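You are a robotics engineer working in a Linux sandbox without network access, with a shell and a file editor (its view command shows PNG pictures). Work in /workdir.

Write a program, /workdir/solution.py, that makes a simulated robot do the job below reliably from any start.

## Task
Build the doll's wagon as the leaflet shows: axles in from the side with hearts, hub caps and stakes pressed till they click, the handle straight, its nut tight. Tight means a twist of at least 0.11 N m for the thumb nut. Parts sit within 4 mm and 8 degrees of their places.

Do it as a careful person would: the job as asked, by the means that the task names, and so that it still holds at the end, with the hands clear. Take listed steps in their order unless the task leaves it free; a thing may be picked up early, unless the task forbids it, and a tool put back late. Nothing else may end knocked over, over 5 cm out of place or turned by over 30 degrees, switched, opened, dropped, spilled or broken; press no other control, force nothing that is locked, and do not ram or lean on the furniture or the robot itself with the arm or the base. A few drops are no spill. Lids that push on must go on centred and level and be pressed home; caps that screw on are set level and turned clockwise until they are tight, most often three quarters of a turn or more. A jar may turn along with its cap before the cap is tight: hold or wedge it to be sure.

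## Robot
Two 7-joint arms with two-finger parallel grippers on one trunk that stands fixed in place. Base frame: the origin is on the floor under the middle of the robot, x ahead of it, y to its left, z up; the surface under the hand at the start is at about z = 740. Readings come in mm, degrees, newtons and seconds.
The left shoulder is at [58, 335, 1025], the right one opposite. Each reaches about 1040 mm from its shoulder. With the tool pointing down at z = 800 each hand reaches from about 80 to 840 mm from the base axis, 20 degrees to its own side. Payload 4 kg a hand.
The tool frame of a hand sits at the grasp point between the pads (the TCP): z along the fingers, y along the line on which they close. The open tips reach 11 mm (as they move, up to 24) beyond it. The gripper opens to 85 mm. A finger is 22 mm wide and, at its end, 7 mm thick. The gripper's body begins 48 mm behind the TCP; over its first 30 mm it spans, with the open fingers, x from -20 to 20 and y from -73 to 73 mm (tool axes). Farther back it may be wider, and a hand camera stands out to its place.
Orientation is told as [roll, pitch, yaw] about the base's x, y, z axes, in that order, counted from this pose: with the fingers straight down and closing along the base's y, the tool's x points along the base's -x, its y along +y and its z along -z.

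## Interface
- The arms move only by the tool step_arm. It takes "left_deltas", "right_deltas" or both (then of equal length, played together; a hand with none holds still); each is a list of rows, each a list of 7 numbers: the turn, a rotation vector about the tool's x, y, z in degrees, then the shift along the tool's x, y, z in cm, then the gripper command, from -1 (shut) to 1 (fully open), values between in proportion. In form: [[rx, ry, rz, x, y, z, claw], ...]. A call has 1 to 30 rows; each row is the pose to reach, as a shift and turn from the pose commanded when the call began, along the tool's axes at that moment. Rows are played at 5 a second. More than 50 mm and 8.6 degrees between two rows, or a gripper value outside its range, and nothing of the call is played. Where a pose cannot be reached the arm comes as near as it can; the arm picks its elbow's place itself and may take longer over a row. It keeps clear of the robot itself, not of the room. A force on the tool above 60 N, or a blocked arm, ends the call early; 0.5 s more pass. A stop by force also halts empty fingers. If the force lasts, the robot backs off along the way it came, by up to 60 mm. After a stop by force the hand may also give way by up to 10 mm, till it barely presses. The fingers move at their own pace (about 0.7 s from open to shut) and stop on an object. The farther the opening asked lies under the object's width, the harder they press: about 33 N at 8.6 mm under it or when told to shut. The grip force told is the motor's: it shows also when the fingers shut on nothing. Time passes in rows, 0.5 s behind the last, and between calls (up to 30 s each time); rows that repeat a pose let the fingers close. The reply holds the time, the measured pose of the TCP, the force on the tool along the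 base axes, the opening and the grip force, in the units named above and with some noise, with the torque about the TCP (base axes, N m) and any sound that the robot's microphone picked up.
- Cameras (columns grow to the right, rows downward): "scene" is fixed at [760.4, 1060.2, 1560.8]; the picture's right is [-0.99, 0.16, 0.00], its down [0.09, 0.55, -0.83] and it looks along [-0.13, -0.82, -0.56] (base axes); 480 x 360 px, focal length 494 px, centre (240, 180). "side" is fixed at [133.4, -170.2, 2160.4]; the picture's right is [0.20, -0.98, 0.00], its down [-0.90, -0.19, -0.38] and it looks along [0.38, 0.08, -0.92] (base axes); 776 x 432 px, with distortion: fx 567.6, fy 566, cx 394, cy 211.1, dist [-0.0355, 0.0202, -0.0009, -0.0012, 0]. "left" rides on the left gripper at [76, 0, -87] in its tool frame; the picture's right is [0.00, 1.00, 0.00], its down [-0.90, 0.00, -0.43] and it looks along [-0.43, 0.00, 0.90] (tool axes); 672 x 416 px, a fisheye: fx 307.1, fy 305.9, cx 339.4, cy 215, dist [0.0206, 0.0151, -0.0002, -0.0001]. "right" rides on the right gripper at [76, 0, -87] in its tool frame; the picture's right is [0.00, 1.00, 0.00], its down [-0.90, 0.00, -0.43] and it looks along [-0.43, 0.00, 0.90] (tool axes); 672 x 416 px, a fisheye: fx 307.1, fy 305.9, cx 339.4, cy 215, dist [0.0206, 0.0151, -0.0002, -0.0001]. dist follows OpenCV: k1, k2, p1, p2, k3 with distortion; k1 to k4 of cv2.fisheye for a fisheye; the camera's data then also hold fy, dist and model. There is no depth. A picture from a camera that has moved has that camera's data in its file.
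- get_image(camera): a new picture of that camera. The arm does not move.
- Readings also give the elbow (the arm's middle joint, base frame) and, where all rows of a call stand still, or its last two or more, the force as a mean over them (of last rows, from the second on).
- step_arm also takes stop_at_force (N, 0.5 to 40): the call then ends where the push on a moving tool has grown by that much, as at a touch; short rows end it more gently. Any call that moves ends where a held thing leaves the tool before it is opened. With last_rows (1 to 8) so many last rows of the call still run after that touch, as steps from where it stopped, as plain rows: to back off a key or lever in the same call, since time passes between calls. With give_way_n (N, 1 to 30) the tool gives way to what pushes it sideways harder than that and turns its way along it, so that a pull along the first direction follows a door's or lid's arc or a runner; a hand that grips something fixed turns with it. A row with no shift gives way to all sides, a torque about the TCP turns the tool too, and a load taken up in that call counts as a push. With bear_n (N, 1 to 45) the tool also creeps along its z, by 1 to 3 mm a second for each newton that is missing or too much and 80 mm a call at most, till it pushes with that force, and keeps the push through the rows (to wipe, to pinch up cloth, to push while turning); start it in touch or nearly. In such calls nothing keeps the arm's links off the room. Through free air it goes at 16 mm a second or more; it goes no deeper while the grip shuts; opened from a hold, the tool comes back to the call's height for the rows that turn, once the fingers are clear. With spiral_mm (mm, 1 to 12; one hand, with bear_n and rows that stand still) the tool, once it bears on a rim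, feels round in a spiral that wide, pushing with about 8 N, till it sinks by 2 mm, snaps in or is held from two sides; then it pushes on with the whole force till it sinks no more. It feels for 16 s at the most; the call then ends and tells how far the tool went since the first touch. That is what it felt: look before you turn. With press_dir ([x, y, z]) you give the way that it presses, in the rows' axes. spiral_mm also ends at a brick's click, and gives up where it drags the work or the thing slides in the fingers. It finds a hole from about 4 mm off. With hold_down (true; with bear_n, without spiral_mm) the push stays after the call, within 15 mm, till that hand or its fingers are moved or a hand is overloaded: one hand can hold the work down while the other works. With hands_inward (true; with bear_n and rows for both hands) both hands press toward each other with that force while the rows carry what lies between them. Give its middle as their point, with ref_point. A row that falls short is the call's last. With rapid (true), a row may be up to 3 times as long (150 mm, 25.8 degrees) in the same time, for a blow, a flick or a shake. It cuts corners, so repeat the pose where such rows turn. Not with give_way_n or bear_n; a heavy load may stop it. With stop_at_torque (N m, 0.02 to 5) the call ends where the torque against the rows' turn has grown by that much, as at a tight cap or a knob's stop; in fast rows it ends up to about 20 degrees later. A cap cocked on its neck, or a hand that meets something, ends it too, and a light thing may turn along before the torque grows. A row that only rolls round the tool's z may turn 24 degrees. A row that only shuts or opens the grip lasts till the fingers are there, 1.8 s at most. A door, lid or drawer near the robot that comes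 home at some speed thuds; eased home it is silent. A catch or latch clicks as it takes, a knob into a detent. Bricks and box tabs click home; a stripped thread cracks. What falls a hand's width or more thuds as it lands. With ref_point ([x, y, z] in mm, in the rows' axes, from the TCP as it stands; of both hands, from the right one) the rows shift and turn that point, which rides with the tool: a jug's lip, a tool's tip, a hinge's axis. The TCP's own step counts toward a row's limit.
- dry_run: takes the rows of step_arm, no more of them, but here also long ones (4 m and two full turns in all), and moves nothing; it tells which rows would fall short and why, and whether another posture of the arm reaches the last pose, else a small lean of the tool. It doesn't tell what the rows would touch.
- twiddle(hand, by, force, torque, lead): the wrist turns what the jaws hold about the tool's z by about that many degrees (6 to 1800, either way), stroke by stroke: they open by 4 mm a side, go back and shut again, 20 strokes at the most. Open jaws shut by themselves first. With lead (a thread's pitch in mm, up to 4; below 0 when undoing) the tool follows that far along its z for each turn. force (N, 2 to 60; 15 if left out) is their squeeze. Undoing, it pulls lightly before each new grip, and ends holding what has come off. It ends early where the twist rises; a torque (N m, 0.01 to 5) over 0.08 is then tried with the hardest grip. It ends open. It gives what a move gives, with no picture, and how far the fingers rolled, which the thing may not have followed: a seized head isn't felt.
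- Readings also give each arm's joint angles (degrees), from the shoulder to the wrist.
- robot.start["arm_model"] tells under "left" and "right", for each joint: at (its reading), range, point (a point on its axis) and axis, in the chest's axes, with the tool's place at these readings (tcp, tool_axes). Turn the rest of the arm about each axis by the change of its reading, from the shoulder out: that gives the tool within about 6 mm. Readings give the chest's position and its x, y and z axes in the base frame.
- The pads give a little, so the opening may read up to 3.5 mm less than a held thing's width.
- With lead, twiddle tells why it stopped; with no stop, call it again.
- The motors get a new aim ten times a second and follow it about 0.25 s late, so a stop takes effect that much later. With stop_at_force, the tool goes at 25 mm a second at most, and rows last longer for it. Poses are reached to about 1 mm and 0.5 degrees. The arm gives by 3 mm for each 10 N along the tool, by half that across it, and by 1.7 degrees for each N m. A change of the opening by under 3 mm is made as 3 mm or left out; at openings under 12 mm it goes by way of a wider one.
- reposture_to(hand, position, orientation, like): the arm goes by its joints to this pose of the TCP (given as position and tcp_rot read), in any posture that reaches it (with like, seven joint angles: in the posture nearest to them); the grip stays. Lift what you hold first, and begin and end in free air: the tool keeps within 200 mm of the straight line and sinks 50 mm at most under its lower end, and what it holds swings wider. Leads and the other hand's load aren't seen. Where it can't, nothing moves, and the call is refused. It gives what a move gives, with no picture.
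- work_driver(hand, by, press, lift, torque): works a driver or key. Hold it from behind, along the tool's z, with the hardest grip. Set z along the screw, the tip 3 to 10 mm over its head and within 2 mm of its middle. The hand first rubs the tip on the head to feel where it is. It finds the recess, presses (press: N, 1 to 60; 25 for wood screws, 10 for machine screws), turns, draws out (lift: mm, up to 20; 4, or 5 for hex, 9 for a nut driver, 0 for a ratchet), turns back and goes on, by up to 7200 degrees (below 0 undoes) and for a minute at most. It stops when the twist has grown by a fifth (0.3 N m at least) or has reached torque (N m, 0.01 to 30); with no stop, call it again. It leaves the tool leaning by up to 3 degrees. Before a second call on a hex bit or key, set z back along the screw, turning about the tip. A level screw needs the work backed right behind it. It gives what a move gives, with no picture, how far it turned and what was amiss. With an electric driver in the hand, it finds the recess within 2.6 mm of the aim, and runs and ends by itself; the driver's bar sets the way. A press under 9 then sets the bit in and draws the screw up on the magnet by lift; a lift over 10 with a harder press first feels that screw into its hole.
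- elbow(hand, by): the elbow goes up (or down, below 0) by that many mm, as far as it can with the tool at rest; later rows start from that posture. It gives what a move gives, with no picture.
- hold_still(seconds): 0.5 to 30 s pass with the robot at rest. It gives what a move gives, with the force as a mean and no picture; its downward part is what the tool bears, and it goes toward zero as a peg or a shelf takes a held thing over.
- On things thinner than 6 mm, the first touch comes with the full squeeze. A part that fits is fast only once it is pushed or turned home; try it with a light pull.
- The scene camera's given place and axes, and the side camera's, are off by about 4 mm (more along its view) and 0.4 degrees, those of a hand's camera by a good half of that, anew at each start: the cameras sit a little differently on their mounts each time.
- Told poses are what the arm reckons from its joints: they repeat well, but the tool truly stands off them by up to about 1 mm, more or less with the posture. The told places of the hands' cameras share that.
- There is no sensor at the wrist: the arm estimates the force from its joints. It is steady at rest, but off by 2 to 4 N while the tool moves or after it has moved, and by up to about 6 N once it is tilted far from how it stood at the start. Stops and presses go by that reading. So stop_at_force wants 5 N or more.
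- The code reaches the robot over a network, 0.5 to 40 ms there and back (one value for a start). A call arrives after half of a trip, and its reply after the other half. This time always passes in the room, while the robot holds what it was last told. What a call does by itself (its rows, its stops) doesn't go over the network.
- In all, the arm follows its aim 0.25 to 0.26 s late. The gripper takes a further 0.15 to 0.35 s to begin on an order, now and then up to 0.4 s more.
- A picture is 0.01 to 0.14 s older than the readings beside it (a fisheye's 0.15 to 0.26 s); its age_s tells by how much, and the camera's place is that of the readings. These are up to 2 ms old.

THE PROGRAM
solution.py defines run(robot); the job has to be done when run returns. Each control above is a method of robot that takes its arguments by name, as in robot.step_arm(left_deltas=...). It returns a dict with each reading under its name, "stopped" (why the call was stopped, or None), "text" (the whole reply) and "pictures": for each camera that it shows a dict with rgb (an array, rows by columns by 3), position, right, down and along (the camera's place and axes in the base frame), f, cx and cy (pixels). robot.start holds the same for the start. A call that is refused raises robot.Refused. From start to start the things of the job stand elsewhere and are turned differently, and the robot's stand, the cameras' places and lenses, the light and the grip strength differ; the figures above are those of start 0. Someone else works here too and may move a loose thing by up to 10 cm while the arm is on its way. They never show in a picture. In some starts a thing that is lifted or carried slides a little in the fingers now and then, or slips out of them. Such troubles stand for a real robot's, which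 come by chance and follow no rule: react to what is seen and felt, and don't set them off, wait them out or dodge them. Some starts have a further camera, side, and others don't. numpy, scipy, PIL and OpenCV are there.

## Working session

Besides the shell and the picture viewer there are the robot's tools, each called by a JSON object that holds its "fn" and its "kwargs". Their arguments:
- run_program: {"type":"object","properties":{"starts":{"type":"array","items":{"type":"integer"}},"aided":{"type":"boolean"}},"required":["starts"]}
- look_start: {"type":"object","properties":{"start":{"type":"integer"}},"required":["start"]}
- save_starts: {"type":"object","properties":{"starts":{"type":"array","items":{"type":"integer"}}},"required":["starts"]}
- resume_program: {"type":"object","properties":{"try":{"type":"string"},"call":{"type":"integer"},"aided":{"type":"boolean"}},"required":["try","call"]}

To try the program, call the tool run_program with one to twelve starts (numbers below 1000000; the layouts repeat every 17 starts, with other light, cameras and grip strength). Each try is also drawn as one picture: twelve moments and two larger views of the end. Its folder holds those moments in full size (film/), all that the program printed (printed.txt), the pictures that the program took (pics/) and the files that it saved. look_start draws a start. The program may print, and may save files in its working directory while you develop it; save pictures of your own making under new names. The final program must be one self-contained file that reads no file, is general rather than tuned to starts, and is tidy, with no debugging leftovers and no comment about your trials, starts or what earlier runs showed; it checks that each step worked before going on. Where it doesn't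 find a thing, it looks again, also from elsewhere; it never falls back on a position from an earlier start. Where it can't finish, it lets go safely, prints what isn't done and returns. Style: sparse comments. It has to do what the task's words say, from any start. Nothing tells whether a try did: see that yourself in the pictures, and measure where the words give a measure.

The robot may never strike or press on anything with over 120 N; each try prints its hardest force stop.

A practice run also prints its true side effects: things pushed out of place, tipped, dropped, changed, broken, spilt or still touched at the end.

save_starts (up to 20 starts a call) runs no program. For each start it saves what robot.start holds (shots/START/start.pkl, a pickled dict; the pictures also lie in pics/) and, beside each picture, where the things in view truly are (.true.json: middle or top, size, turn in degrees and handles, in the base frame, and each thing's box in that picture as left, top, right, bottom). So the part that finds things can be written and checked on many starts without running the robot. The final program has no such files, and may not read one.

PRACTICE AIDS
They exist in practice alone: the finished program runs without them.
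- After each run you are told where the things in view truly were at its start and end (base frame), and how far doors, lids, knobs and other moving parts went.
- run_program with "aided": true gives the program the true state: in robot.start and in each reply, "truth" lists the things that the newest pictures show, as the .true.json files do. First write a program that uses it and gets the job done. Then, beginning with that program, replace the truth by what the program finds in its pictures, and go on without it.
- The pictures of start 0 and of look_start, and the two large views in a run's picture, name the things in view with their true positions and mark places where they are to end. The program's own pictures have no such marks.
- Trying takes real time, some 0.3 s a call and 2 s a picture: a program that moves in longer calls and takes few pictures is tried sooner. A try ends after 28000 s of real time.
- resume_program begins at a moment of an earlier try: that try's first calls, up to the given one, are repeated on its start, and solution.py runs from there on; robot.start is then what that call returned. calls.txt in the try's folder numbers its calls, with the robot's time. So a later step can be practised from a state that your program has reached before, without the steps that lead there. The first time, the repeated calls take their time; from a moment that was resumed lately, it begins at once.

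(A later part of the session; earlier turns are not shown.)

```bash
cd /workdir; cat src/e_find.py src/f_handle.py
```

```text
# ---------------------------------------------------------------- finding the parts

KIT = {"body": 1, "rack": 1, "cradle": 1, "long rail": 2, "short rail": 2, "handle": 1, "nut": 1, "cap": 2, "stake": 4}
FLATS = ("long rail", "short rail", "handle")
CROSSING = [{"wheel", "axle"}] + [{"stake", kind} for kind in FLATS]


def guesses(thing):
    """Poses to start a fit from: an axle's outline hardly tells how far along its own line it is."""
    return [thing.T @ shift(0, 0, z) for z in ((0, -6, 6, -12, 12, -18, 18) if thing.kind == "axle" else [0])]


class Finder(Rig):
    """Keeps track of where the things are."""

    def of(self, *kinds):
        return [t for t in self.things if t.kind in kinds]

    def match(self, thing, views, give=FLAT, reach=8, beside=None):
        """Fits a thing, with one `beside` it, to the views; returns the share of its outline that matched and a score."""
        hits, count = fit({thing: give, **({beside: STILL} if beside else {})}, views, self.scene(), reach)[0]
        return hits / max(count, 15), 1.7 * hits - 0.7 * count

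    def match_best(self, thing, poses, views, *how):
        """The same from the best of several first guesses."""
        results = [(self.match(thing, views, *how), thing.T) for thing.T in poses]
        result, thing.T = max(results, key=lambda result: result[0][1])
        return result

    def check(self, thing, views, give=FLAT, reach=10, least=0.5):
        """Fits a thing to the views; where they do not show it, it keeps its pose and False is returned."""
        before = thing.T
        if self.match(thing, views, give, reach)[0] < least:
            thing.T = before
            return False
        return True

    def candidates(self, thing, lie, views, low, high, floor=0.0):
        """Poses in which the views seem to show the thing, where no other thing is known to be, the best first."""
        T, colours, yaws = lie
        pieces = [(s, T @ inv(thing.pose()) @ P) for t in {thing, *self.load(thing)} for s, P in t.pieces()]
        pieces += [(s, P) for kind, P in CONTENTS.get(thing.kind, []) for s in SHAPES[kind]]
        known = [t for t in self.scene() if not t.rides(thing)]
        rivals = [p for t in known if {t.kind, thing.kind} not in CROSSING for p in t.pieces()]
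        for score, P in search(pieces, colours, yaws, views, low, high, known, floor):
            centres = put(P @ T, [s.centre for s in thing.solids])
            if score > 0.3 and all(s.distance(put(inv(R), centres)).min() > 1 for s, R in rivals):
                rivals += [(s, P @ T) for s in thing.solids]
                yield P @ T

    def rest(self, thing, views):
        """Fits a loose thing as it lies on the table or, if that cannot be, propped up on something."""
        result, flat = self.match_best(thing, guesses(thing), views), thing.T
        others = [p for t in self.scene() if not t.rides(thing) and t.kind not in CONTENTS for p in t.pieces()]
        sunk = thing.kind not in FLATS and separation(thing.pieces(), others, 0) < -2
        thing.propped = False
        if len(views) > 1 and (sunk or result[0] < 0.6):
            freed = [self.match(thing, views, FREE, reach) for reach in (14, 6)][-1]
            thing.propped = sunk or freed[0] > result[0] + 0.2
            result, thing.T = (freed, thing.T) if thing.propped else (result, flat)
            for _ in range(6 * sunk):
                thing.T = shift(0, 0, 1.0 * (separation(thing.pieces(), others + TOP.pieces(), 0) < -1)) @ thing.T
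        return result

    def recognise(self, thing, views, spot, radius):
        """Gives a loose thing the pose near a spot that suits the views best; False if none does."""
        low, high = spot[:2] - radius, spot[:2] + radius
        high_up = self.body.T[2, 3] > TABLE + 50 and thing is not self.body
        poses = [thing.T] + [T for lie in LIES[thing.kind] for floor in ((0, DECK) if high_up else (0,))
                             for T in itertools.islice(self.candidates(thing, lie, views, low, high, floor), 3)]
        best = -np.inf, thing.T, thing.propped
        for thing.T in poses[thing.lost:]:
            share, score = self.rest(thing, views)
            if share > 0.5 and score > best[0]:
                best = score, thing.T, thing.propped
        _, thing.T, thing.propped = best
        return best[0] > 0

    def watch(self, spot, count=2, distance=260):
        """Pictures of a spot from above, from different sides."""
        views, idle = [], sorted((h for h in self.hands if not h.busy), key=lambda h: norm(h.shoulder - spot))
        for hand, yaw in itertools.product(idle, (60, 150, 300, 240, 20)):
            if len(views) < count:
                stances = [(heading(spot - hand.shoulder) + hand.side * (yaw + a), tilt)
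                           for tilt in (10, -10, 30, -25) for a in (0, 20, -20)]
                views += filter(None, [self.look_at(hand, spot, distance, stances)])
        return views

    def sweep(self, hand, offset=0):
        """Pictures of the hand's half of the table from above."""
        s = hand.side
        places = [(430, 360 * s, 20), (770, 350 * s, 20), (680, 110 * s, 40), (420, 110 * s, 100)]
        stances = [(turned, tilt) for tilt in (15, 5, -8, -20) for turned in (0, 25, -20, 50)]
        views = [self.look_at(hand, np.array([x - offset, self.middle + y + offset * s, TABLE]), 340,
                              [((yaw + offset + a) * s, b) for a, b in stances]) for x, y, yaw in places]
        return [v for v in views if v]

    def hints(self, thing):
        """Spots where a thing may be: where it was last, then whatever looks like it on the table."""
        yield np.r_[thing.middle()[:2], TABLE + 10]
        for offset in (0, 70):
            views = self.sweep(self.left, offset) + self.sweep(self.right, offset)
            for lie in LIES[thing.kind]:
                for T in list(itertools.islice(self.candidates(thing, lie, views, self.low, self.high), 2)):
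                    yield put(T, thing.centre)

    def locate(self, thing):
        thing.lost = True
        for spot in self.hints(thing):
            views = self.watch(spot)
            for other in self.scene()[:-1]:
                if other.on is None and other.kind != "block" and norm((other.middle() - spot)[:2]) < 130:
                    self.recognise(other, views, other.middle(), 40)
            if self.recognise(thing, views, spot, 170):
                there = thing.middle()
                if norm((there - spot)[:2]) < 60 or self.recognise(thing, self.watch(there), there, 40):
                    thing.lost = False
                    return
        raise Trouble(f"the {thing.kind} is nowhere to be seen")

    def find_block(self):
        views = [View(h, self.robot.start["pictures"][h.name], self.hands) for h in self.hands]
        block = Thing("block", shift())
        for x, y, yaw in ((680, 110, 30), (720, 50, 60), (640, 180, 0)):
            views += filter(None, [self.look_at(h, np.array([x, y * h.side - 60, TABLE]), 380, [(yaw * h.side, 0)])
                                   for h in self.hands])
            for block.T in self.candidates(block, LIES["block"][0], views, (620, -400), (860, 250)):
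                if self.match(block, views[2:])[0] > 0.3:
                    return block, views
        raise Trouble("the work place is not in view")

    def survey(self):
        """Finds all things and, from them, how the cameras sit on the hands."""
        self.things, self.fixed = [], [TRUNK]
        block, views = self.find_block()
        self.things.append(block)
        self.fixed.append(furniture(block))
        self.middle = block.T[1, 3]
        self.low, self.high = np.array([200, self.middle - 520]), np.array([980, self.middle + 560])
        for offset in (0, 70):
            views += self.sweep(self.left, offset) + self.sweep(self.right, offset)
            for kind, count in KIT.items():
                found = self.candidates(Thing(kind, shift()), LIES[kind][0], views, self.low, self.high)
                for T in itertools.islice(found, count - len(self.of(kind))):
                    self.things += [Thing(kind, T)] + [Thing(k, T @ P) for k, P in CONTENTS.get(kind, [])]
            missing = [kind for kind, count in KIT.items() if len(self.of(kind)) < count]
            if not missing:
                break
        else:
            raise Trouble(f"not found: {', '.join(missing)}")
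        self.body = self.of("body")[0]
        marks = dict.fromkeys(self.of("body", "block", "cap", *FLATS), FLAT)
        for hand in (self.right, self.left):
            s = hand.side
            for yaw, tilt in ((110, -15), (190, 30), (260, -10)):
                stances = [(s * (yaw + a), tilt * b) for b in (1, 0.5, 0) for a in (0, -25, 25)]
                views += filter(None, [self.look_at(hand, self.body.middle() + (-30, 30 * s, 0), 230, stances)])
            fit(marks, [v for v in views[2:] if v.hand is hand], self.scene(), tune=True)
        for thing in self.things:
            near = sorted(views[2:], key=lambda v: norm(v.pose()[:2, 3] - thing.middle()[:2]))[:6]
            if thing.kind in (*FLATS, "stake"):
                self.recognise(thing, near, thing.middle(), 30)
            else:
                self.match(thing, near)


# ---------------------------------------------------------------- handling

HOVER = shift(0, 0, -65)
TILTS = (0, 15, -15, 25, -30, 35, 45, 53, 60)
SQUARE, ASKEW = (0, 180), (30, -30, 150, 210, 50, -50, 130, 230)
LEVEL = (140, 180, 180)

# How each kind may be held: the point, the width there, how far under it the tips go, the turns of the closing
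# line from its y axis and, if the hold will do to fit it, the least, best and most angle from its z to the tool's.
HOLDS = {
    "wheel": [((0, 0, -6), 56, depth, [0], (40, 90, 95)) for depth in (9, 5)],
    "axle": [((0, 0, z), 6, depth, [0], (57, 68, 92)) for depth in (10, 5.5) for z in (-90, -112)],
    "cap": [((0, 0, -6.5), 17.6, 5.2, [0], (33, 45, 55))],
    "stake": [((0, 0, -15), 17, 6, [0], None), ((0, 0, -34), 9.8, 4.6, [0], (36, 45, 55)),
              ((0, 0, -15), 17, 2.5, [0], None), ((0, 0, -24), 48, 4.5, (90, 270), None)],
    "long rail": [((x, 0, 5), 22, 3.3, SQUARE, LEVEL) for x in (0, 25, -25)]
                 + [((x, 0, 5), 22, 3.3, SQUARE + ASKEW, None) for x in (0, 55, -55)],
    "short rail": [((0, 0, 5), 22, 3.3, SQUARE, LEVEL)] + [((x, 0, 5), 22, 3.3, SQUARE + ASKEW, None) for x in (0, 35, -35)],
    "handle": [((x, 0, 4.5), 22, 2.8, SQUARE + ASKEW, None) for x in (50, 20)]
              + [((2, 0, 4.5), 22, 2.8, SQUARE, LEVEL), ((94, 0, 4.5), 48, 2.8, SQUARE, None)],
    "nut": [((0, 0, 7), 24.2, 5, [0], None), ((0, 0, 7), 24.2, 0, [0], (177, 180, 180))],
}
ROLLS = {"axle": (0, 10, -10, 20, -20), "wheel": (0, 12, -12)}
TIP_UP = shift(25) @ about((0, 0, -18), turn(Y * 14))
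DETOURS = {"axle": [shift(0, 0, -50), TIP_UP]}
FITTERS = {"wheel": ["left"], "axle": ["left"], "cap": ["left"], "handle": ["left"], "nut": ["right"]}


class Grip:
    """Where the tool is, in a thing's frame, when the finger tips reach `beyond` past a point of it."""

    def __init__(self, point, along, camera, width, beyond, spare=14, aside=0.0):
        self.T = self.held = frame(point, along, camera) @ shift(aside, 0, beyond - tip_of(width))
        self.width, self.opening, self.twin, self.penalty = width, min(width + spare, 85), np.eye(4), 0.0


def leaning(down, toward, tilt):
    """The tool's z and x with the camera toward `toward` and that side tilted up."""
    c, s = np.cos(np.radians(tilt)), np.sin(np.radians(tilt))
    return c * down + s * toward, c * toward - s * down


def pinch(pose, point, width, depth, skew, tilt, spare):
    """A grip with a level closing line whose lowest corner is `depth` under the point."""
    c, s = np.cos(np.radians(tilt)), abs(np.sin(np.radians(tilt)))
    aside = np.clip(11 - depth * s, 0, 11) * min(1, abs(tilt) / 30)
    toward = spin(Z, skew) @ unit(np.cross(Z, pose[:3, 1]))
    along, camera = leaning(-Z, toward, tilt) @ pose[:3, :3]
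    return Grip(point, along, camera, width, (depth - (11 - aside) * s) / c, spare, aside * np.sign(tilt))


def twins(kind, T):
    """The poses that a thing cannot be told from T in; a round thing's have their y axis level."""
    if kind in FLATS:
        return [T] if kind == "handle" else [T, T @ turn(Z * 180)]
    poses = [T] + {"wheel": [T @ OVER], "nut": [T @ shift(0, 0, 14) @ OVER]}.get(kind, [])
    if abs(T[2, 2]) > 0.9:
        return [frame(P[:3, 3], P[:3, 2], spin(Z, a)[0]) for P in poses for a in range(0, 360, 15)]
    return [frame(P[:3, 3], P[:3, 2], s * Z) for P in poses for s in (1, -1)]


def grips(kind, T, fitting):
    """The grips on a thing that lies at T; with `fitting`, only those that will do to fit it."""
    for pose in twins(kind, T)[:1 if kind in FLATS else None]:
        holds = [hold for hold in HOLDS[kind] if hold[-1] or not fitting]
        for rank, (point, width, depth, skews, slants) in enumerate(holds):
            depth = min(depth, put(pose, point)[2] - TABLE - 1.4)
            for skew, tilt, tight, roll in itertools.product(skews, TILTS, (False, True), ROLLS.get(kind, [0])):
                askew = skew in ASKEW
                spare = (7 if tight else 14) + (8 if width > 50 else 0) + (abs(wrap(2 * skew)) / 2.7 if askew else 0)
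                if depth < 0 or fitting and askew:
                    continue
                grip = pinch(pose, point, width, depth, skew, tilt, spare)
                grip.twin = inv(T) @ pose @ turn(Z * roll)
                grip.penalty = 0.2 * rank + 0.6 * tight + 1.5 * askew + abs(roll) / 25
                slant = angle(grip.T[:3, 2], Z)
                if askew:
                    grip.held = pinch(pose, point, width, depth, 180 * round(skew / 180), tilt, spare).T
                if not fitting or slants[0] <= slant <= slants[2]:
                    grip.penalty += abs(slant - slants[1]) / 40 if fitting else abs(tilt) / 60
                    yield grip


class Handler(Finder):
    """Takes things, puts them down and keeps the work place clear."""

    def __init__(self, robot):
        super().__init__(robot)
        self.zones, self.daring, self.dice = {}, 0.0, np.random.default_rng(1)

    def loose(self, *kinds):
        return [t for t in self.of(*kinds) if t.on is None and not t.lost]

    def fitters(self, kind):
        return [h for h in self.hands if h.name in FITTERS.get(kind, [h.name])]

    def stance(self, hand, T, opening, obstacles, bound=np.inf):
        """The cost of coming to T along the tool and leaving so."""
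        cost = self.cost(hand, T, opening, obstacles)
        return cost + self.cost(hand, T @ HOVER, opening, obstacles) if cost < bound else np.inf

    def takes(self, thing, hands, options, where=None, more=()):
        """The (cost, hand, grip) by which a thing can be taken where it is, or at `where`."""
        start = thing.pose() if where is None else where
        own = [(s, start @ inv(thing.pose()) @ P) for t in self.load(thing) for s, P in t.pieces()]
        around = {hand: self.obstacles(hand, [thing]) + own + list(more) for hand in hands}
        for grip in sorted(options, key=lambda g: g.penalty):
            for hand in hands:
                cost = grip.penalty + self.stance(hand, start @ grip.twin @ grip.T, grip.opening, around[hand])
                if cost < np.inf:
                    yield cost + self.daring * self.dice.random(), hand, grip

    def ease(self, thing, where, more=()):
        """What it costs to take a thing from a place so that it can be fitted."""
        takes = self.takes(thing, self.fitters(thing.kind), grips(thing.kind, where, True), where, more)
        return min((take[0] for take in itertools.islice(takes, 4)), default=8)

    def plan(self, thing, takes, goals, crowd=()):
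        """The best (cost, hand, grip, goal) to bring a thing to one of the goals, or None."""
        best, known = (np.inf,), {}
        around = {hand: self.obstacles(hand, [thing]) + list(crowd) for hand in self.hands}
        for cost, hand, grip in sorted(takes, key=lambda take: take[0]):
            for goal in goals if cost < best[0] else ():
                T = goal @ grip.held
                key = hand, grip.opening, *np.round(T[:3] * [20, 20, 20, 1]).ravel()
                if key not in known:
                    known[key] = self.stance(hand, T, grip.opening, around[hand], best[0] - cost)
                    known[key] += self.daring * self.dice.random()
                    if any(hand.posture(goal @ P @ grip.held, 1)[1] >= 1 for P in DETOURS.get(thing.kind, [])):
                        known[key] = np.inf
                if cost + known[key] < best[0]:
                    best = cost + known[key], hand, grip, goal
        return best if best[0] < np.inf else None

    def reach(self, hand, thing, grip, give=FLAT):
        """Brings the open fingers round a thing, by sight, and shuts them."""
        self.grip(hand, max(grip.opening, 55))
        self.travel(hand, thing.pose() @ grip.T @ HOVER)
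        view, before = self.look(hand), thing.middle()
        if not self.check(thing, [view], give, least=0.55) or norm(thing.middle() - before) > 7:
            thing.lost = thing.on is None
            raise Trouble(f"the {thing.kind} is not where it was")
        T = thing.pose() @ grip.T
        self.grip(hand, grip.opening)
        self.settle(hand, T @ shift(0, 0, -35))
        if self.line(hand, T, 10, stop_at_force=12) and norm(hand.T[:3, 3] - T[:3, 3]) > 3:
            thing.lost = thing.on is None
            raise Trouble(f"the fingers met something at the {thing.kind}")
        self.grip(hand, 0)
        if not -4.5 < hand.width - grip.width < (3 if grip.held is grip.T else 20):
            self.grip(hand, grip.opening)
            thing.lost = thing.on is None
            raise Trouble(f"the fingers missed the {thing.kind}")

    def take(self, hand, thing, grip, lift=True):
        for rider in self.load(thing):
            rider.T = inv(grip.twin) @ rider.T if rider.on is thing else rider.T
        thing.T = thing.T @ grip.twin
        self.reach(hand, thing, grip)
        error = inv(hand.T) @ thing.pose() @ grip.T
        thing.on, thing.propped = hand, False
        thing.T = shift(error[0, 3], 0, error[2, 3]) @ turn(Y * turn_of(error)[1]) @ inv(grip.held)
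        hand.opening = grip.opening
        if lift:
            self.lift(hand, 60)

    def lift(self, hand, height):
        above = shift(0, 0, height) @ hand.aim
        if hand.posture(above)[1] > 1:
            self.settle(hand, shift(0, 0, 20) @ hand.aim)
            above = (self.raised(hand, above, 0) or [above])[0]
        if self.line(hand, above, 15):
            raise Trouble("stopped while lifting")
        hand.free = hand.aim

    def let_go(self, hand, back=HOVER):
        self.grip(hand, hand.opening)
        self.line(hand, hand.aim @ back)
        hand.busy, hand.free = False, hand.aim

    def set_down(self, hand, thing, goal):
        T = goal @ inv(thing.T)
        self.travel(hand, shift(0, 0, 45) @ T, steady=thing is self.body or len(self.load(thing)) > 1)
        self.line(hand, shift(0, 0, 8) @ T, 10, stop_at_force=12)
        self.line(hand, shift(0, 0, -1) @ T, 4, stop_at_force=8)
        thing.on, thing.T = None, goal
        self.let_go(hand)
        self.grip(hand, max(hand.opening, 55))
        thing.lost = not self.check(thing, [self.look(hand)], least=0.55)
        if thing.lost:
            self.locate(thing)

    def spots(self, thing, movers):
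        """Poses on the table, outside the work zones, where a thing has room; the best first."""
        cell, corner = 4.0, np.array([100, self.middle - 700])
        free = np.ones((250, 350), np.uint8)
        for solid, T in self.clutter(thing, *self.hands) + sum(self.zones.values(), []):
            cells = ((put(T, solid.corners)[:, :2] - corner) / cell).astype(np.int32)
            cv2.fillConvexPoly(free, cv2.convexHull(cells[:, ::-1].copy()), 0)
        room = cv2.distanceTransform(free, cv2.DIST_L2, 5) * cell
        grid = np.array(list(itertools.product(range(290, 760, 20), self.middle + np.arange(-480, 500, 20))))
        spans = [np.min([abs(norm(grid - h.shoulder[:2], axis=1) - 480) for h in hands], 0)
                 for hands in (movers, self.fitters(thing.kind))]
        far = sum(np.maximum(span - 130, 0) / 100 + 9 * (span > 250) for span in spans)
        far = far + norm(grid - thing.middle()[:2], axis=1) / 600
        options = []
        for rank, (lie, _, yaws) in enumerate(LIES[thing.kind][:2 if thing.kind == "cap" else 1]):
            for yaw in range(0, 360, 30) if len(yaws) > 1 else [0]:
                skin = put(turn(Z * yaw) @ lie, np.vstack([s.skin for s in thing.solids]))[::3, :2]
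                gap = room[tuple(((grid[:, None] + skin - corner) / cell).astype(int).T)].min(0)
                score = far + 12 / np.minimum(gap + 0.1, 45) + 9 * (gap < 16) + 0.3 * self.dice.random(len(grid))
                options += [(score[i] + 0.1 * rank, level(*grid[i], yaw) @ lie) for i in np.argsort(score)[:12] if score[i] < 9]
        return [T for _, T in sorted(options, key=lambda option: option[0])]

    def place_for(self, thing, takes):
        """The plan to put a thing where it is out of the way and easy to take for fitting, or None."""
        zones = sum(self.zones.values(), [])
        takes = sorted(takes, key=lambda take: take[0])[:12]
        best = np.inf, None
        for rank, spot in enumerate(self.spots(thing, {hand for _, hand, _ in takes}) if takes else []):
            if best[0] < 1.2 + rank / 15 + self.daring or rank > 70:
                break
            ease = self.ease(thing, spot, zones)
            choice = ease < best[0] and self.plan(thing, takes, twins(thing.kind, spot))
            if choice and ease + (choice[0] - takes[0][0]) / 2 < best[0]:
                best = ease + (choice[0] - takes[0][0]) / 2, choice
        return best[1]

    def move_aside(self, thing):
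        """Moves a thing to a better place or, where it is hemmed in, one of its neighbours."""
        near = {t: separation(t.pieces(), thing.pieces(), 70) for t in self.loose(*HOLDS) if t is not thing}
        neighbours = sorted((t for t in near if near[t] < 70 and t.kind not in ("wheel", "axle")), key=near.get)
        for mover in self.burden(thing) + [thing] + neighbours:
            if mover is thing or self.daring or not self.burden(mover):
                takes = list(self.takes(mover, self.hands, grips(mover.kind, mover.pose(), False)))
                choice = self.place_for(mover, takes)
                if choice:
                    _, hand, grip, goal = choice
                    self.take(hand, mover, grip)
                    return self.set_down(hand, mover, goal)
        raise Trouble(f"the {thing.kind} cannot be taken")

    def burden(self, thing):
        """The things that lean on a flat one."""
        return [t for t in self.loose(*HOLDS) if thing.kind in FLATS and t.propped and t is not thing
                and separation(t.pieces(), thing.pieces(), 4) < 4]

    def clear(self, zone):
        for _ in range(20):
            inside = [t for t in self.loose("stake", "cap", "nut", *FLATS) if separation(t.pieces(), zone, 0) < 0]
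            if not inside:
                return
            self.move_aside(min(inside, key=lambda t: t.kind in FLATS))
        raise Trouble("the work place cannot be cleared")

    def choose(self, things, goals, crowd=()):
        """The best (thing, hand, grip, goal) for fitting one of the things, or None."""
        plans = {t: self.plan(t, self.takes(t, self.fitters(t.kind), grips(t.kind, t.pose(), True)), goals, crowd)
                 for t in things if t.kind == "axle" or not t.propped and not self.burden(t)}
        thing = min(filter(plans.get, plans), key=lambda t: plans[t][0], default=None)
        return thing and (thing, *plans[thing][1:])

    def fetch(self, kind, goals, crowd=(), among=None):
        """Takes a thing of a kind so that it can be brought to one of the goals; returns hand, thing and goal."""
        for _ in range(5):
            things = sorted(among or self.loose(kind), key=lambda t: (t.propped, len(self.burden(t))))
            choice = self.choose(things, goals, crowd)
            if choice:
                thing, hand, grip, goal = choice
                self.take(hand, thing, grip)
                return hand, thing, goal
            if things:
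                self.move_aside(things[self.dice.integers(len(things)) if self.daring else 0])
        raise Trouble(f"no {kind} can be brought to its place")

    def drop_off(self, hand, thing):
        """Puts down what a hand still holds: at a free place if it can, else straight down."""
        grip = Grip((0, 0, 0), Z, X, 0, 0, hand.opening)
        grip.held = inv(thing.T)
        choice = thing is not self.body and len(self.load(thing)) == 1 and self.place_for(thing, [(0, hand, grip)])
        if choice and not self.daring > 2:
            return self.set_down(hand, thing, choice[3])
        self.line(hand, shift(0, 0, TABLE + 25 - hand.T[2, 3]) @ hand.aim, 8, stop_at_force=8)
        self.lose(hand)
        self.let_go(hand)

    def free_hands(self):
        for hand in self.hands:
            if not self.load(hand) and hand.claw == -1 and hand.width > 1.5:
                self.grip(hand, min(hand.width + 14, 85))
            if norm(hand.T[:3, 3] - hand.free[:3, 3]) > 5 and not self.body.rides(hand):
                self.line(hand, hand.free, 12)
            hand.busy = False
        for thing in self.things:
            if thing.on in self.hands:
                self.drop_off(thing.on, thing)

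    def tidy_up(self):
        """Frees both hands after a step that went wrong, and finds what has got lost."""
        self.free_hands()
        for thing in sorted((t for t in self.things if t.lost), key=lambda t: t is not self.body):
            self.locate(thing)
```

```bash
cd /workdir; sed -n 1,300p src/g_build.py
```

```text
# ---------------------------------------------------------------- building

HEART_SIDE, FAR_SIDE = -HALF_WIDTH, HALF_WIDTH
SEATED, HOME = -6.5, -9.0
RAILS = [("long rail", shift(0, y, 12)) for y in (-42, 42)] + [
    ("short rail", shift(x, 0, 22) @ turn(Z * 90)) for x in (-87, 87)]
TIGHT = 0.17
TAPS = [np.zeros(3)] + [r * spin(Z, a)[0] for r, first in ((1, 0), (2, 30)) for a in range(first, 360, 60)]

CARRY = [Grip((-62, 0, -56), Z, s * Y, 22, 30, 20) for s in (1, -1)]
TONGUE_END = (158, 0, -35)
TONGUE = Grip(TONGUE_END, *leaning(Z, -X, 60), 24, 12, 20)
OUTLINE = np.vstack([s.corners for s in SHAPES["body"]]
                    + [put(shift(x, 0, AXLE_DEPTH + 2) @ turn(X * 90), SHAPES["wheel"][0].corners) for x in AXLES])
CROSSBAR = Grip((94, 0, 4.5), *leaning(-Z, -X, 40), 48, 9, 16)
ON_DECK = frame((-50, 0, tip_of(0)), -Z, -X)
UPRIGHT = shift(7, 0, -DECK) @ OVER     # the body after it is turned over, in its frame before that


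def bore(x, y, way=1):
    """The pose of something on the line of an axle that points to the far side, or with way -1 back."""
    return frame((x, y, AXLE_DEPTH), way * Y, -Z)


def bolster(x):
    return Grip((x, 28, -56), *leaning(Z, Y, -30), 22, 18, 20)


def spear(wheel, side, roll, depth):
    """An axle that far through a standing wheel; it points a little down, or the wheel would tip and jam on it."""
    way = side * unit(wheel.pose()[:3, 2] * [1, 1, 0])
    tip = wheel.middle() - 7 * way + 0.7 * Z + depth * (way - 0.087 * Z)
    return frame(tip, way - 0.14 * Z, Z) @ turn(Z * roll)


def tipped(degrees, gap=0.0, spun=True):
    """The wagon, held by its tongue and tipped up from where it lay upside down; `gap` over the table."""
    P = shift(-110 * spun) @ about(TONGUE_END, turn(Z * 180 * spun) @ turn(Y * degrees))
    return shift(0, 0, -gap - put(P, OUTLINE)[:, 2].max()) @ P


def buffer(x, y, camera):
    """The tool with its shut fingers across the line of an axle."""
    return frame((x, y, AXLE_DEPTH), Z, camera * Y) @ shift(0, 0, 8 - tip_of(0))


# For each stage of the upturned body: its best place, the room it needs, and poses the left and right hand must take.
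FOOT = [box((-112, 112), (-67, 67), (-60, 0)), box((100, 182), (-22, 22), (-60, 0))]
STAGES = {
    "axles": ((490, -150, 0),
              FOOT + [box((-95, 95), (-165, -55), (-75, -13)), box((-85, 85), (-245, -55), (-110, -28))],
              [buffer(x, -92, 1) for x in AXLES], [bolster(x).T for x in AXLES]),
    "wheels": ((490, -150, 180), FOOT + [box((-105, 105), (-125, 140), (-75, -11))],
               [buffer(x, 62, -1) for x in AXLES], [buffer(x, -92, -1) for x in AXLES]),
    "upright": ((480, -160, 90), [box((-130, 130), (-95, 95), (-70, 0)), box((130, 262), (-55, 55), (-70, 0))],
                [TONGUE.T, tipped(68, 40) @ TONGUE.T, tipped(90, 30) @ TONGUE.T,
                 UPRIGHT @ shift(*STUD) @ CROSSBAR.T, frame((94, 42, -125), Z, X)],
                [frame((149, 0, -70), Z, -X), frame((-80, 42, -125), Z, -X)]),
}


class Builder(Handler):
    """The steps of the leaflet."""

    def __init__(self, robot):
        super().__init__(robot)
        self.places, self.fast, self.overview, self.inspected = {}, set(), None, False

    def choose_places(self):
        """Picks for each stage a place within easy reach from which few parts have to be moved."""
        staying = self.loose("stake", "cap", "nut", *FLATS)
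        for name, ((x, y, yaw), room, *poses) in STAGES.items():
            stored = [] if name == "upright" else self.of("wheel", "axle")
            fixed = [p for t in self.of("rack", "cradle", "block") + stored + self.fixed for p in t.pieces()]
            options = []
            for dx, dy, turned in itertools.product(range(-60, 61, 20), range(-140, 101, 20), range(-20, 21, 10)):
                P = level(x + dx, y + dy, yaw + turned) @ OVER
                zone = [(s, P) for s in room]
                if separation(fixed, zone, 0) >= 0:
                    inside = [t for t in staying if separation(t.pieces(), zone, 0) < 0]
                    options.append((np.hypot(dx, dy) / 80 + abs(turned) / 30 + 0.5 * len(inside), P, inside))
            best = np.inf,
            for cost, P, inside in sorted(options, key=lambda option: option[0]):
                if cost < best[0]:
                    cost += sum(self.cost(h, P @ T, 40, fixed) for h, some in zip(self.hands, poses) for T in some)
                    best = min(best, (cost, P, inside), key=lambda option: option[0])
            if best[0] == np.inf:
                raise Trouble("there is no room to work")
            self.places[name], self.zones[name] = best[1], [(s, best[1]) for s in room]
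            staying = [t for t in staying if t not in best[2]]

    def upright(self):
        return self.body.pose()[2, 2] > 0.9

    def stage(self, name):
        """Clears the place of a stage and brings the body there."""
        body = self.body
        if self.upright():
            self.zones = {name: [(s, body.pose() @ inv(UPRIGHT)) for s in STAGES["upright"][1]]}
            return self.clear(self.zones[name])
        self.zones = {key: self.zones[key] for key in itertools.dropwhile(name.__ne__, self.zones)}
        self.clear(self.zones[name])
        away = inv(self.places[name]) @ body.pose()
        if norm(away[:3, 3]) > 12 or norm(turn_of(away)) > 6 or body.propped:
            choice = self.plan(body, self.takes(body, self.hands, CARRY), [self.places[name]])
            if choice is None:
                raise Trouble("the body cannot be carried")
            _, hand, grip, goal = choice
            self.take(hand, body, grip)
            self.set_down(hand, body, goal)

    def see_body(self, hand):
        """Measures where the body stands, from well above."""
        body, before = self.body, self.body.middle()
        stances = [(hand.side * yaw, tilt) for tilt in (0, 15, 30, -15) for yaw in (90, 60, 120, 30, 0, 160)]
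        self.overview = self.look_at(hand, before + Z * 20, 250, stances)
        if self.overview is None:
            raise Trouble("the wagon cannot be looked at")
        if not self.check(body, [self.overview], least=0.7) or norm(body.middle() - before) > 3:
            body.lost = not self.recognise(body, [self.overview], before, 50)
        if body.lost or norm(body.middle() - before) > 25:
            raise Trouble("the wagon is not where it was")

    def both_views(self, hand, thing, T):
        """Brings a held thing to a pose; pictures of it by its own hand and, from aslant, by the other."""
        self.travel(hand, T @ inv(thing.T), steady=thing.kind == "axle")
        hand.busy = True
        ahead = heading(np.cross(hand.T[:3, 1], Z))
        turns = (90, 120, 60, 135, 45) if thing.kind in ("axle", "stake") else (45, 30, 65, 90, 0, 120)
        stances = [(ahead + s * a, tilt) for tilt in (-15, 0, -28, 15) for a in turns for s in (1, -1)]
        other = self.other(hand)
        side = self.look(other) if other.busy else self.look_at(other, T[:3, 3] - 15 * Z, 235, stances)
        return [self.look(hand)] + [side] * bool(side)

    def in_hand(self, thing, views, target):
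        """Measures how a held thing, which may have slid in the fingers, stands to its target."""
        before, corners = thing.T, np.vstack([s.corners for s in thing.solids])
        share, _ = self.match(thing, views, SNUG, 8, target)
        if share < 0.55 or norm(put(thing.T - before, corners), axis=1).max() > 2:
            thing.T = before
            self.match_best(thing, guesses(thing) + [shift(0, 0, 8) @ before], views, SLID, 16)
            if self.match(thing, views, SLID, 4, target)[0] < 0.45:
                thing.T = before
                raise Trouble(f"the {thing.kind} sits askew in the fingers")

    def still_there(self, views):
        self.body.lost = not self.check(self.body, views, STILL, 5, 0.35)
        if self.body.lost:
            raise Trouble("the wagon is not where it was")

    def present(self, hand, thing, place):
        """Brings a held thing to a place in the body's frame and measures both again there."""
        views = self.both_views(hand, thing, self.body.pose() @ place)
        self.still_there(views)
        self.in_hand(thing, views, self.body)

    def insert(self, hand, thing, goal, way, start, slack, spread=2.0):
        """Slides a held thing `start` mm along `way` to its goal; where it butts, it tries round about."""
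        self.make_way(hand)
        across = frame((0, 0, 0), way, np.roll(way, 1) + 0.1)
        for tap in TAPS:
            T = shift(*put(across, tap * spread)) @ goal @ inv(thing.T)
            self.settle(hand, shift(*-way * start) @ T)
            self.line(hand, T, 1.5, stop_at_force=5)
            if (T - hand.T)[:3, 3] @ way < slack:
                return
            self.line(hand, shift(*-way * (start + 4)) @ T, 8)
        raise Trouble(f"the {thing.kind} does not go in")

    def release(self, hand, thing, place, back=HOVER):
        thing.on, thing.T = self.body, place
        self.let_go(hand, back)
        self.confirm(thing, [self.look(hand)])

    def sits(self, thing, views):
        place = thing.T
        seen = self.check(thing, views, (3, 3, 3, 4, 4, 4), 8, 0.45) and norm(put(thing.T - place, thing.centre)) < 5
        thing.T = place
        return seen

    def confirm(self, thing, views):
        """Makes sure that a fitted part is at its place: if it is not seen there, that it lies nowhere else."""
        place = thing.T
        if self.sits(thing, views) or self.sits(thing, self.watch(thing.middle(), distance=220)):
            return
        expected = thing.middle()
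        thing.move_to(None)
        try:
            self.locate(thing)
            astray = norm(thing.middle() - expected) > 5
        except Trouble:
            astray = False
        if astray:
            self.fast.discard(thing)
            raise Trouble(f"the {thing.kind} is not at its place")
        thing.on, thing.T, thing.lost = self.body, place, False

    def part(self, kind, place):
        """The part that is fitted at a place of the body, or None."""
        return next((t for t in self.of(kind) if t.on is self.body and norm((t.T - place)[:3, 3]) < 15), None)

    def press(self, ways, most):
        """Pushes on with these hands, each its way, till something clicks."""
        clicks = self.clicks
        for _ in range(0, most, 2):
            if self.lines({hand: shift(*2 * way) @ hand.aim for hand, way in ways.items()}, 2) or self.clicks > clicks:
                break
        return self.clicks > clicks

    def wheel_on_axle(self):
        """An axle in the left hand with a wheel on it, speared in the rack unless one is on it already."""
        left = self.left
        around = self.obstacles(left, self.of("axle"))
        spears = []
        for roll, wheel, side in itertools.product((0, 15, -15), self.loose("wheel"), (1, -1)):
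            path = [(solid, spear(wheel, side, roll, -12)) for solid in SHAPES["axle"]]
            if abs(wheel.pose()[2, 2]) < 0.4 and separation(path, around, 4) >= 4:
                spears.append((spear(wheel, side, roll, 25), wheel, side, roll))
        for axle, wheel in itertools.product(self.loose("axle"), self.loose("wheel")):
            x, y, z = put(inv(axle.pose()), wheel.middle())
            if np.hypot(x, y) < 9 and -SHAFT < z < 0:
                wheel.on, wheel.T = axle, shift(0, 0, z)
        laden = [t for t in self.loose("axle") if len(self.load(t)) > 1]
        if laden:
            _, axle, _ = self.fetch("axle", [self.body.pose() @ shift(0, 0, -60) @ bore(0, -70)], among=laden)
            return axle, next(t for t in self.things if t.on is axle)
        hemmed = [wheel for wheel in self.loose("wheel") if self.ease(wheel, wheel.pose()) > 1.5]
        goals = [goal for goal, wheel, *_ in spears if wheel in hemmed]
        if self.daring or not self.choose(self.loose("axle"), goals):
            goals = [goal for goal, *_ in spears]
        _, axle, goal = self.fetch("axle", goals)
        wheel, *how = next(rest for T, *rest in spears if T is goal)
        views = self.both_views(left, axle, shift(0, 0, 35) @ spear(wheel, *how, -25))
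        wheel.lost = not any(self.check(wheel, views, (give, give, 0.1, 2, 2, 5), 2 * give) for give in (5, 12))
        if wheel.lost:
            raise Trouble("the wheel is not where it was")
        self.in_hand(axle, views, wheel)
        self.make_way(left)
        self.settle(left, spear(wheel, *how, -8) @ inv(axle.T))
        self.line(left, spear(wheel, *how, 25) @ inv(axle.T), 2.5, stop_at_force=5)
        wheel.on, wheel.T = axle, shift(0, 0, -18)
        self.line(left, left.aim @ axle.T @ turn(Z * -how[1]) @ TIP_UP @ turn(Z * how[1]) @ inv(axle.T), 5)
        self.lift(left, 70)
        return axle, wheel

    def fit_axle(self, x):
        left, right, body = *self.hands, self.body
        self.stage("axles")
        self.see_body(right)
        axle, wheel = self.wheel_on_axle()
        held = inv(axle.T)[2, 3] + 10
        self.travel(left, body.pose() @ shift(0, 0, -70) @ bore(40, -110) @ inv(axle.T) @ turn(Y * 5), steady=True)
        for by in (33, -36):
            self.settle(left, left.aim @ turn(Y * by))
        views = self.both_views(left, axle, body.pose() @ shift(0, 0, -30) @ bore(x, HEART_SIDE - 50))
        along = [shift(0, 0, z) for z in range(int(held), 0, 4)]
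        if self.match_best(wheel, along, views, (2, 2, 5, 8, 8, 0), 10)[0] < 0.4:
            wheel.move_to(None)
            wheel.lost = True
            raise Trouble("the wheel is not on the axle")
        self.still_there(views)
        self.in_hand(axle, views, body)

        right.busy = True
        self.reach(right, body, bolster(x), STILL)
        right.opening, way, depth = 50, body.pose()[:3, 1], -inv(axle.T)[2, 3] - 38
        self.insert(left, axle, body.pose() @ bore(x, HEART_SIDE + depth), way, depth + 4, depth - 30)
        depth += (left.aim @ axle.T - body.pose() @ bore(x, HEART_SIDE + depth))[:3, 3] @ way
        for stroke in [(100 - depth) / 2] * 2:
            self.grip(left, 20)
            self.settle(left, shift(*-way * stroke) @ left.aim)
            self.grip(left, 0)
            start = left.aim
            self.line(left, shift(*way * stroke) @ start, 2.5, stop_at_force=10)
            depth += (left.aim - start)[:3, 3] @ way
        axle.move_to(body)
        wheel.move_to(body)
        self.let_go(left)
        axle.T, wheel.T = bore(x, HEART_SIDE - 14 + SHAFT), bore(x, HEART_SIDE - 7) @ shift(-1.5)
        self.push_home(left, x, SHAFT - 14 - depth)
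        self.lift(left, 60)
        left.busy = False
        self.let_go(right)
        self.see_body(right)
        for part in (axle, wheel):
            self.confirm(part, [self.overview])

    def push_home(self, hand, x, out=0.0):
        """Pushes an axle that stands out by so much home with the shut fingers, which stay behind its head."""
        def behind(gap):
            return self.body.pose() @ buffer(x, HEART_SIDE - 37 - gap, hand.side)

        self.grip(hand, 0)
        self.travel(hand, shift(0, 0, 50) @ behind(out + 20))
        hand.busy = True
        self.settle(hand, behind(out + 20))
        for gap, pace, force in ((6, 5, 9), (0.5, 2, 6)):
            self.line(hand, behind(gap), pace, stop_at_force=force)
```

```bash
cd /workdir; sed -n 301,600p src/g_build.py; cat src/z_run.py
```

```text
        if norm((hand.T - behind(0))[:3, 3]) > 6:
            raise Trouble("the axle does not slide home")

    def slip_on(self, kind, x, y, start, slack):
        """Puts a wheel or a cap on the far end of an axle, which the right hand backs."""
        left, right = self.hands
        self.stage("wheels")
        self.see_body(right)
        places = [bore(x, y, -1) @ turn(Z * a) for a in (0, 180)]
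        goals = [self.body.pose() @ shift(0, 4) @ place for place in places]
        _, thing, goal = self.fetch(kind, goals, right.pieces(self.body.pose() @ buffer(x, HEART_SIDE - 37, -1), 0))
        place = places[goal is goals[1]]
        self.present(left, thing, shift(0, start + 20, -22) @ place)
        self.push_home(right, x)
        self.insert(left, thing, self.body.pose() @ place, -self.body.pose()[:3, 1], start, slack)
        return thing

    def fit_wheel(self, x):
        wheel = self.slip_on("wheel", x, FAR_SIDE + 8, 31, 12)
        self.release(self.left, wheel, bore(x, FAR_SIDE + 8, -1) @ shift(-1.5))
        self.lift(self.right, 60)

    def fit_cap(self, x):
        left, right, body = *self.hands, self.body
        cap = self.part("cap", bore(x, FAR_SIDE + 15))
        if cap:
            self.see_body(right)
            self.push_home(right, x)
        else:
            cap = self.slip_on("cap", x, FAR_SIDE + 14, 17, 5.5)
            self.release(left, cap, bore(x, FAR_SIDE + 16, -1))
        self.grip(left, 0)
        outside, way = body.pose() @ buffer(x, FAR_SIDE + 51, -1), body.pose()[:3, 1]
        self.travel(left, shift(0, 0, 50) @ outside)
        self.settle(left, outside)
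        self.line(left, shift(*-way * 8) @ outside, 3, stop_at_force=6)
        starts = {left: shift(*way * 7) @ left.aim, right: shift(*-way * 7) @ right.aim}
        self.lines({left: shift(*-way * 6) @ left.aim, right: shift(*way * 6) @ right.aim}, 2)
        clicked = self.press({left: -way, right: way}, 20)
        self.lines(starts, 3)
        self.lines({hand: shift(0, 0, 60) @ hand.aim for hand in starts}, 20)
        for hand in starts:
            hand.busy, hand.free = False, hand.aim
        if not clicked:
            self.see_body(left)
            self.confirm(cap, [self.overview])
            raise Trouble("the hub cap did not click")
        self.fast.add(cap)

    def turn_over(self):
        """Stands the wagon on its rear end by the tongue, turns it about and lets it down on its wheels."""
        left, body = self.left, self.body
        self.stage("upright")
        self.take(left, body, TONGUE, lift=False)
        start, tool = body.pose(), inv(body.T)
        if self.play({left: [start @ tipped(68 * s, 1.5, False) @ tool for s in eased(18)]}):
            raise Trouble("the wagon could not be raised")
        self.lift(left, 40)
        self.travel(left, start @ tipped(68, 40) @ tool, steady=True)
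        self.settle(left, start @ tipped(90, 30) @ tool)
        self.line(left, start @ tipped(90, 8) @ tool, 10, stop_at_force=10)
        self.line(left, start @ tipped(90, -1) @ tool, 2, stop_at_force=6)
        self.play({left: [start @ shift(258 * np.sin(np.radians(25 * s))) @ tipped(90 + 25 * s) @ tool
                          for s in eased(8)]}, stop_at_force=15)
        T = inv(start) @ left.aim
        hinge = put(T @ body.T, TONGUE_END)
        self.play({left: [start @ shift(0, 0, put(tipped(115 + 65 * s), TONGUE_END)[2] - hinge[2])
                          @ about(hinge, turn(Y * 10 * s)) @ T for s in eased(24)]})
        body.on, body.T = None, start @ UPRIGHT
        self.let_go(left)
        self.locate(body)
        if not self.upright():
            raise Trouble("the wagon did not come down on its wheels")

    def fetch_for(self, kind, places, helper=None):
        """Takes a part for one of these places on the wagon, leaving room for a helping hand at a pose."""
        self.stage("upright")
        self.see_body(self.right)
        goals = [self.body.pose() @ place for place in places]
        crowd = [] if helper is None else self.right.pieces(self.body.pose() @ helper, 0)
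        hand, thing, goal = self.fetch(kind, goals, crowd)
        return hand, thing, next(place for place, T in zip(places, goals) if T is goal)

    def seat_stake(self, corner):
        hand, stake, place = self.fetch_for("stake", twins("stake", frame((*corner, HOME), -Z, X)))
        self.present(hand, stake, shift(0, 0, 40) @ place)
        self.insert(hand, stake, self.body.pose() @ place, -Z, 13, 5, 1.8)
        self.release(hand, stake, shift(0, 0, SEATED - HOME) @ place)

    def press_stakes(self, y):
        """Presses the front and the rear stake of a side home, each hand keeping the wagon down for the other."""
        self.stage("upright")
        self.see_body(self.right)
        pair = sorted((self.part("stake", shift(x, y, HOME)) for x in (-87, 87)), key=lambda t: -t.middle()[1])
        for stake in pair:
            self.confirm(stake, [self.overview])
        tops, overs = [put(t.pose(), (0, 0, -48)) for t in pair], {}
        for hand, top in zip(self.hands, tops):
            self.grip(hand, 0)
            outward, around = unit(top - np.mean(tops, 0)), self.obstacles(hand, pair)
            poses = [frame(top + Z * (tip_of(0) + 5), -Z, spin(Z, a) @ outward) for a in (0, -30, 30, -60, 60, -90, 90)]
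            overs[hand] = min(poses, key=lambda T: round(self.cost(hand, T, 0, around), 1))
            self.travel(hand, shift(0, 0, 30) @ overs[hand])
            hand.busy = True
        self.lines(overs, 15)
        clicks = self.clicks
        self.lines({hand: shift(0, 0, -12) @ T for hand, T in overs.items()}, 2)
        for hand, stake in zip(self.hands, pair):
            if stake not in self.fast and self.press({hand: -Z}, 22):
                self.fast.add(stake)
            self.line(hand, shift(0, 0, -12) @ overs[hand], 4)
        if self.clicks - clicks > 1:
            self.fast.update(pair)
        self.lines({hand: shift(0, 0, 3) @ T for hand, T in overs.items()}, 3)
        self.lines({hand: shift(0, 0, 50) @ T for hand, T in overs.items()}, 20)
        for hand, stake in zip(self.hands, pair):
            hand.busy, hand.free = False, hand.aim
            stake.T = shift(0, 0, HOME - stake.T[2, 3]) @ stake.T
        if not self.fast.issuperset(pair):
            raise Trouble("a stake did not click")

    def fit_rail(self, kind, place):
        hand, rail, place = self.fetch_for(kind, twins(kind, place))
        self.present(hand, rail, shift(0, 0, 60 - place[2, 3]) @ place)
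        self.insert(hand, rail, shift(0, 0, -0.5) @ self.body.pose() @ place, -Z, 43.5 - place[2, 3], 7)
        self.release(hand, rail, place)

    def fit_handle(self):
        left, right, body = *self.hands, self.body
        _, handle, place = self.fetch_for("handle", [shift(*STUD)], ON_DECK)
        self.present(left, handle, shift(0, 0, 45) @ place)
        self.grip(right, 0)
        deck = body.pose() @ ON_DECK
        self.travel(right, shift(0, 0, 55) @ deck)
        right.busy = True
        self.settle(right, shift(0, 0, 4) @ deck)
        self.line(right, shift(0, 0, -7) @ deck, 2)
        T = body.pose() @ place @ inv(handle.T)
        self.settle(left, shift(0, 0, 26) @ T)
        self.line(left, shift(0, 0, 14) @ T, 1.5, stop_at_force=5)
        if (left.T - T)[2, 3] > 16.5:
            self.play({left: [left.aim] * 3}, bear_n=8, spiral_mm=4)
            left.aim = left.T
        self.line(left, shift(0, 0, (T - left.aim)[2, 3] - 0.5) @ left.aim, 2.5, stop_at_force=6)
        if (left.T - T)[2, 3] > 5:
            raise Trouble("the handle does not go on its stud")
        handle.on, handle.T = body, place
        self.let_go(left)
        self.lift(right, 60)

    def see_handle(self, hand):
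        """Measures how the handle hangs on its stud."""
        handle = self.part("handle", shift(*STUD))
        self.see_body(hand)
        before = handle.T
        for droop, swing in itertools.product((8, 0), (0, -12, 12)):
            handle.T = shift(*STUD) @ shift(0, 0, droop / 4) @ turn(Z * swing) @ turn(Y * droop)
            if self.check(handle, [self.overview], (1, 1, 2, 2, 6, 10), 12, 0.6) and norm(handle.T[:2, 3] - STUD[:2]) < 4:
                return
        handle.T = before
        self.confirm(handle, [self.overview])

    def hold_handle(self):
        """The left hand takes the handle by its crossbar and holds it level and straight."""
        left, handle = self.left, self.part("handle", shift(*STUD))
        self.reach(left, handle, CROSSBAR, (2, 2, 3, 2, 10, 10))
        left.busy, left.opening, handle.T = True, CROSSBAR.opening, shift(*STUD)
        self.line(left, handle.pose() @ CROSSBAR.T, 3)

    def fit_nut(self):
        left, right, body = *self.hands, self.body
        nut = self.part("nut", shift(*STUD) @ shift(0, 0, 12))
        self.see_handle(left)
        if nut:
            self.hold_handle()
        else:
            _, nut, place = self.fetch_for("nut", [shift(*STUD) @ shift(0, 0, 16)])
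            self.hold_handle()
            self.present(right, nut, shift(0, 0, 40) @ place)
            T = body.pose() @ place @ inv(nut.T)
            self.settle(right, shift(0, 0, 10) @ T)
            self.line(right, T, 1.5, stop_at_force=6)
            self.play({right: [shift(*2.5 * np.sin(np.pi * s) * spin(Z, 1080 * s)[0]) @ right.aim
                               for s in np.linspace(0, 1, 28)]})
            nut.on, nut.T = body, place
        self.screw(nut)
        self.let_go(right)
        self.let_go(left)

    def screw(self, nut):
        """Turns the nut in strokes short enough to keep the fingers off the front rail, till it is tight."""
        right = self.right
        self.grip(right, 36)
        for stroke in range(60):
            T = self.body.pose() @ frame(put(nut.T, (0, 0, 7 + tip_of(24))), -Z, -X) @ turn(Z * -35)
            if norm((T - right.T)[:3, 3]) > 20:
                self.travel(right, T @ HOVER)
            self.line(right, T, 25)
            if stroke == 3 and not self.sits(nut, [self.look(self.left), self.look(right)]):
                self.let_go(right)
                self.let_go(self.left)
                self.confirm(nut, [self.look(self.left)])
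                raise Trouble("the nut was not seen on its stud")
            reply = self.call("twiddle", hand="right", by=70, lead=1.25, torque=TIGHT)
            right.aim, right.claw, right.opening = right.T, 36 / 42.5 - 1, 38
            if "torque asked for" in (reply["stopped"] or ""):
                nut.T = shift(0, 0, STUD[2] + 9 - nut.T[2, 3]) @ nut.T
                self.fast.add(nut)
                return
            nut.T = shift(0, 0, -0.24 * (nut.T[2, 3] > STUD[2] + 9)) @ nut.T
        raise Trouble("the nut does not get tight")

    def inspect(self):
        views = []
        for hand in self.hands:
            self.see_body(hand)
            views.append(self.overview)
        for thing in [t for t in self.things if t.on is self.body and t.kind != "axle"]:
            self.confirm(thing, views)
        self.inspected = True

    def steps(self):
        """The steps that are still to do, in the leaflet's order, as (name, method, arguments)."""
        ends, sides = dict(zip(AXLES, ("front", "rear"))), {42: "left", -42: "right"}
        for x, end in ends.items():
            if not self.part("axle", bore(x, HEART_SIDE - 14 + SHAFT)):
                yield f"{end} axle", self.fit_axle, x
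        for x, end in ends.items():
            if not self.part("wheel", bore(x, FAR_SIDE + 7)):
                yield f"second {end} wheel", self.fit_wheel, x
        for x, end in ends.items():
            if self.part("cap", bore(x, FAR_SIDE + 15)) not in self.fast:
                yield f"{end} hub cap", self.fit_cap, x
        if not self.upright():
            yield "turning the wagon over", self.turn_over
        for x, y in CORNERS:
            if not self.part("stake", shift(x, y, HOME)):
                yield f"{'front' if x > 0 else 'rear'} {sides[y]} stake", self.seat_stake, (x, y)
        for y, side in sides.items():
            if any(self.part("stake", shift(x, y, HOME)) not in self.fast for x in (-87, 87)):
                yield f"pressing the {side} stakes", self.press_stakes, y
        for name, (kind, place) in zip(("right", "left", "rear", "front"), RAILS):
            if not self.part(kind, place):
                yield f"{name} rail", self.fit_rail, kind, place
        if not self.part("handle", shift(*STUD)):
            yield "handle", self.fit_handle
        if self.part("nut", shift(*STUD) @ shift(0, 0, 12)) not in self.fast:
            yield "thumb nut", self.fit_nut
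        if not self.inspected:
            yield "last check", self.inspect

    def build(self):
        failures = {}
        for name, step, *arguments in iter(lambda: next(self.steps(), None), None):
            self.daring = 0.6 * failures.get(name, 0)
            try:
                step(*arguments)
                for hand in self.hands:
                    hand.busy = False
            except Trouble as trouble:
                while trouble:
                    print(f"{name}: {trouble}")
                    failures[name] = failures.get(name, 0) + 1
                    if failures[name] > 7:
                        return
                    trouble = self.attempt(self.tidy_up)

    @staticmethod
    def attempt(action, *arguments):
        """Does something; returns the trouble it ran into, if any."""
        try:
            action(*arguments)
        except Trouble as trouble:
            return trouble
        return None


def run(robot):
    job = Builder(robot)
    trouble = job.attempt(job.survey) and job.attempt(job.survey) or job.attempt(job.choose_places)
    if trouble:
        print(f"Nothing is done: {trouble}.")
    else:
        job.build()
        job.attempt(job.free_hands)
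        undone = [name for name, *_ in job.steps()]
        print(f"Not done: {', '.join(undone)}." if undone else "The wagon is built.")
    for hand in job.hands:
        job.attempt(job.park, hand)
```

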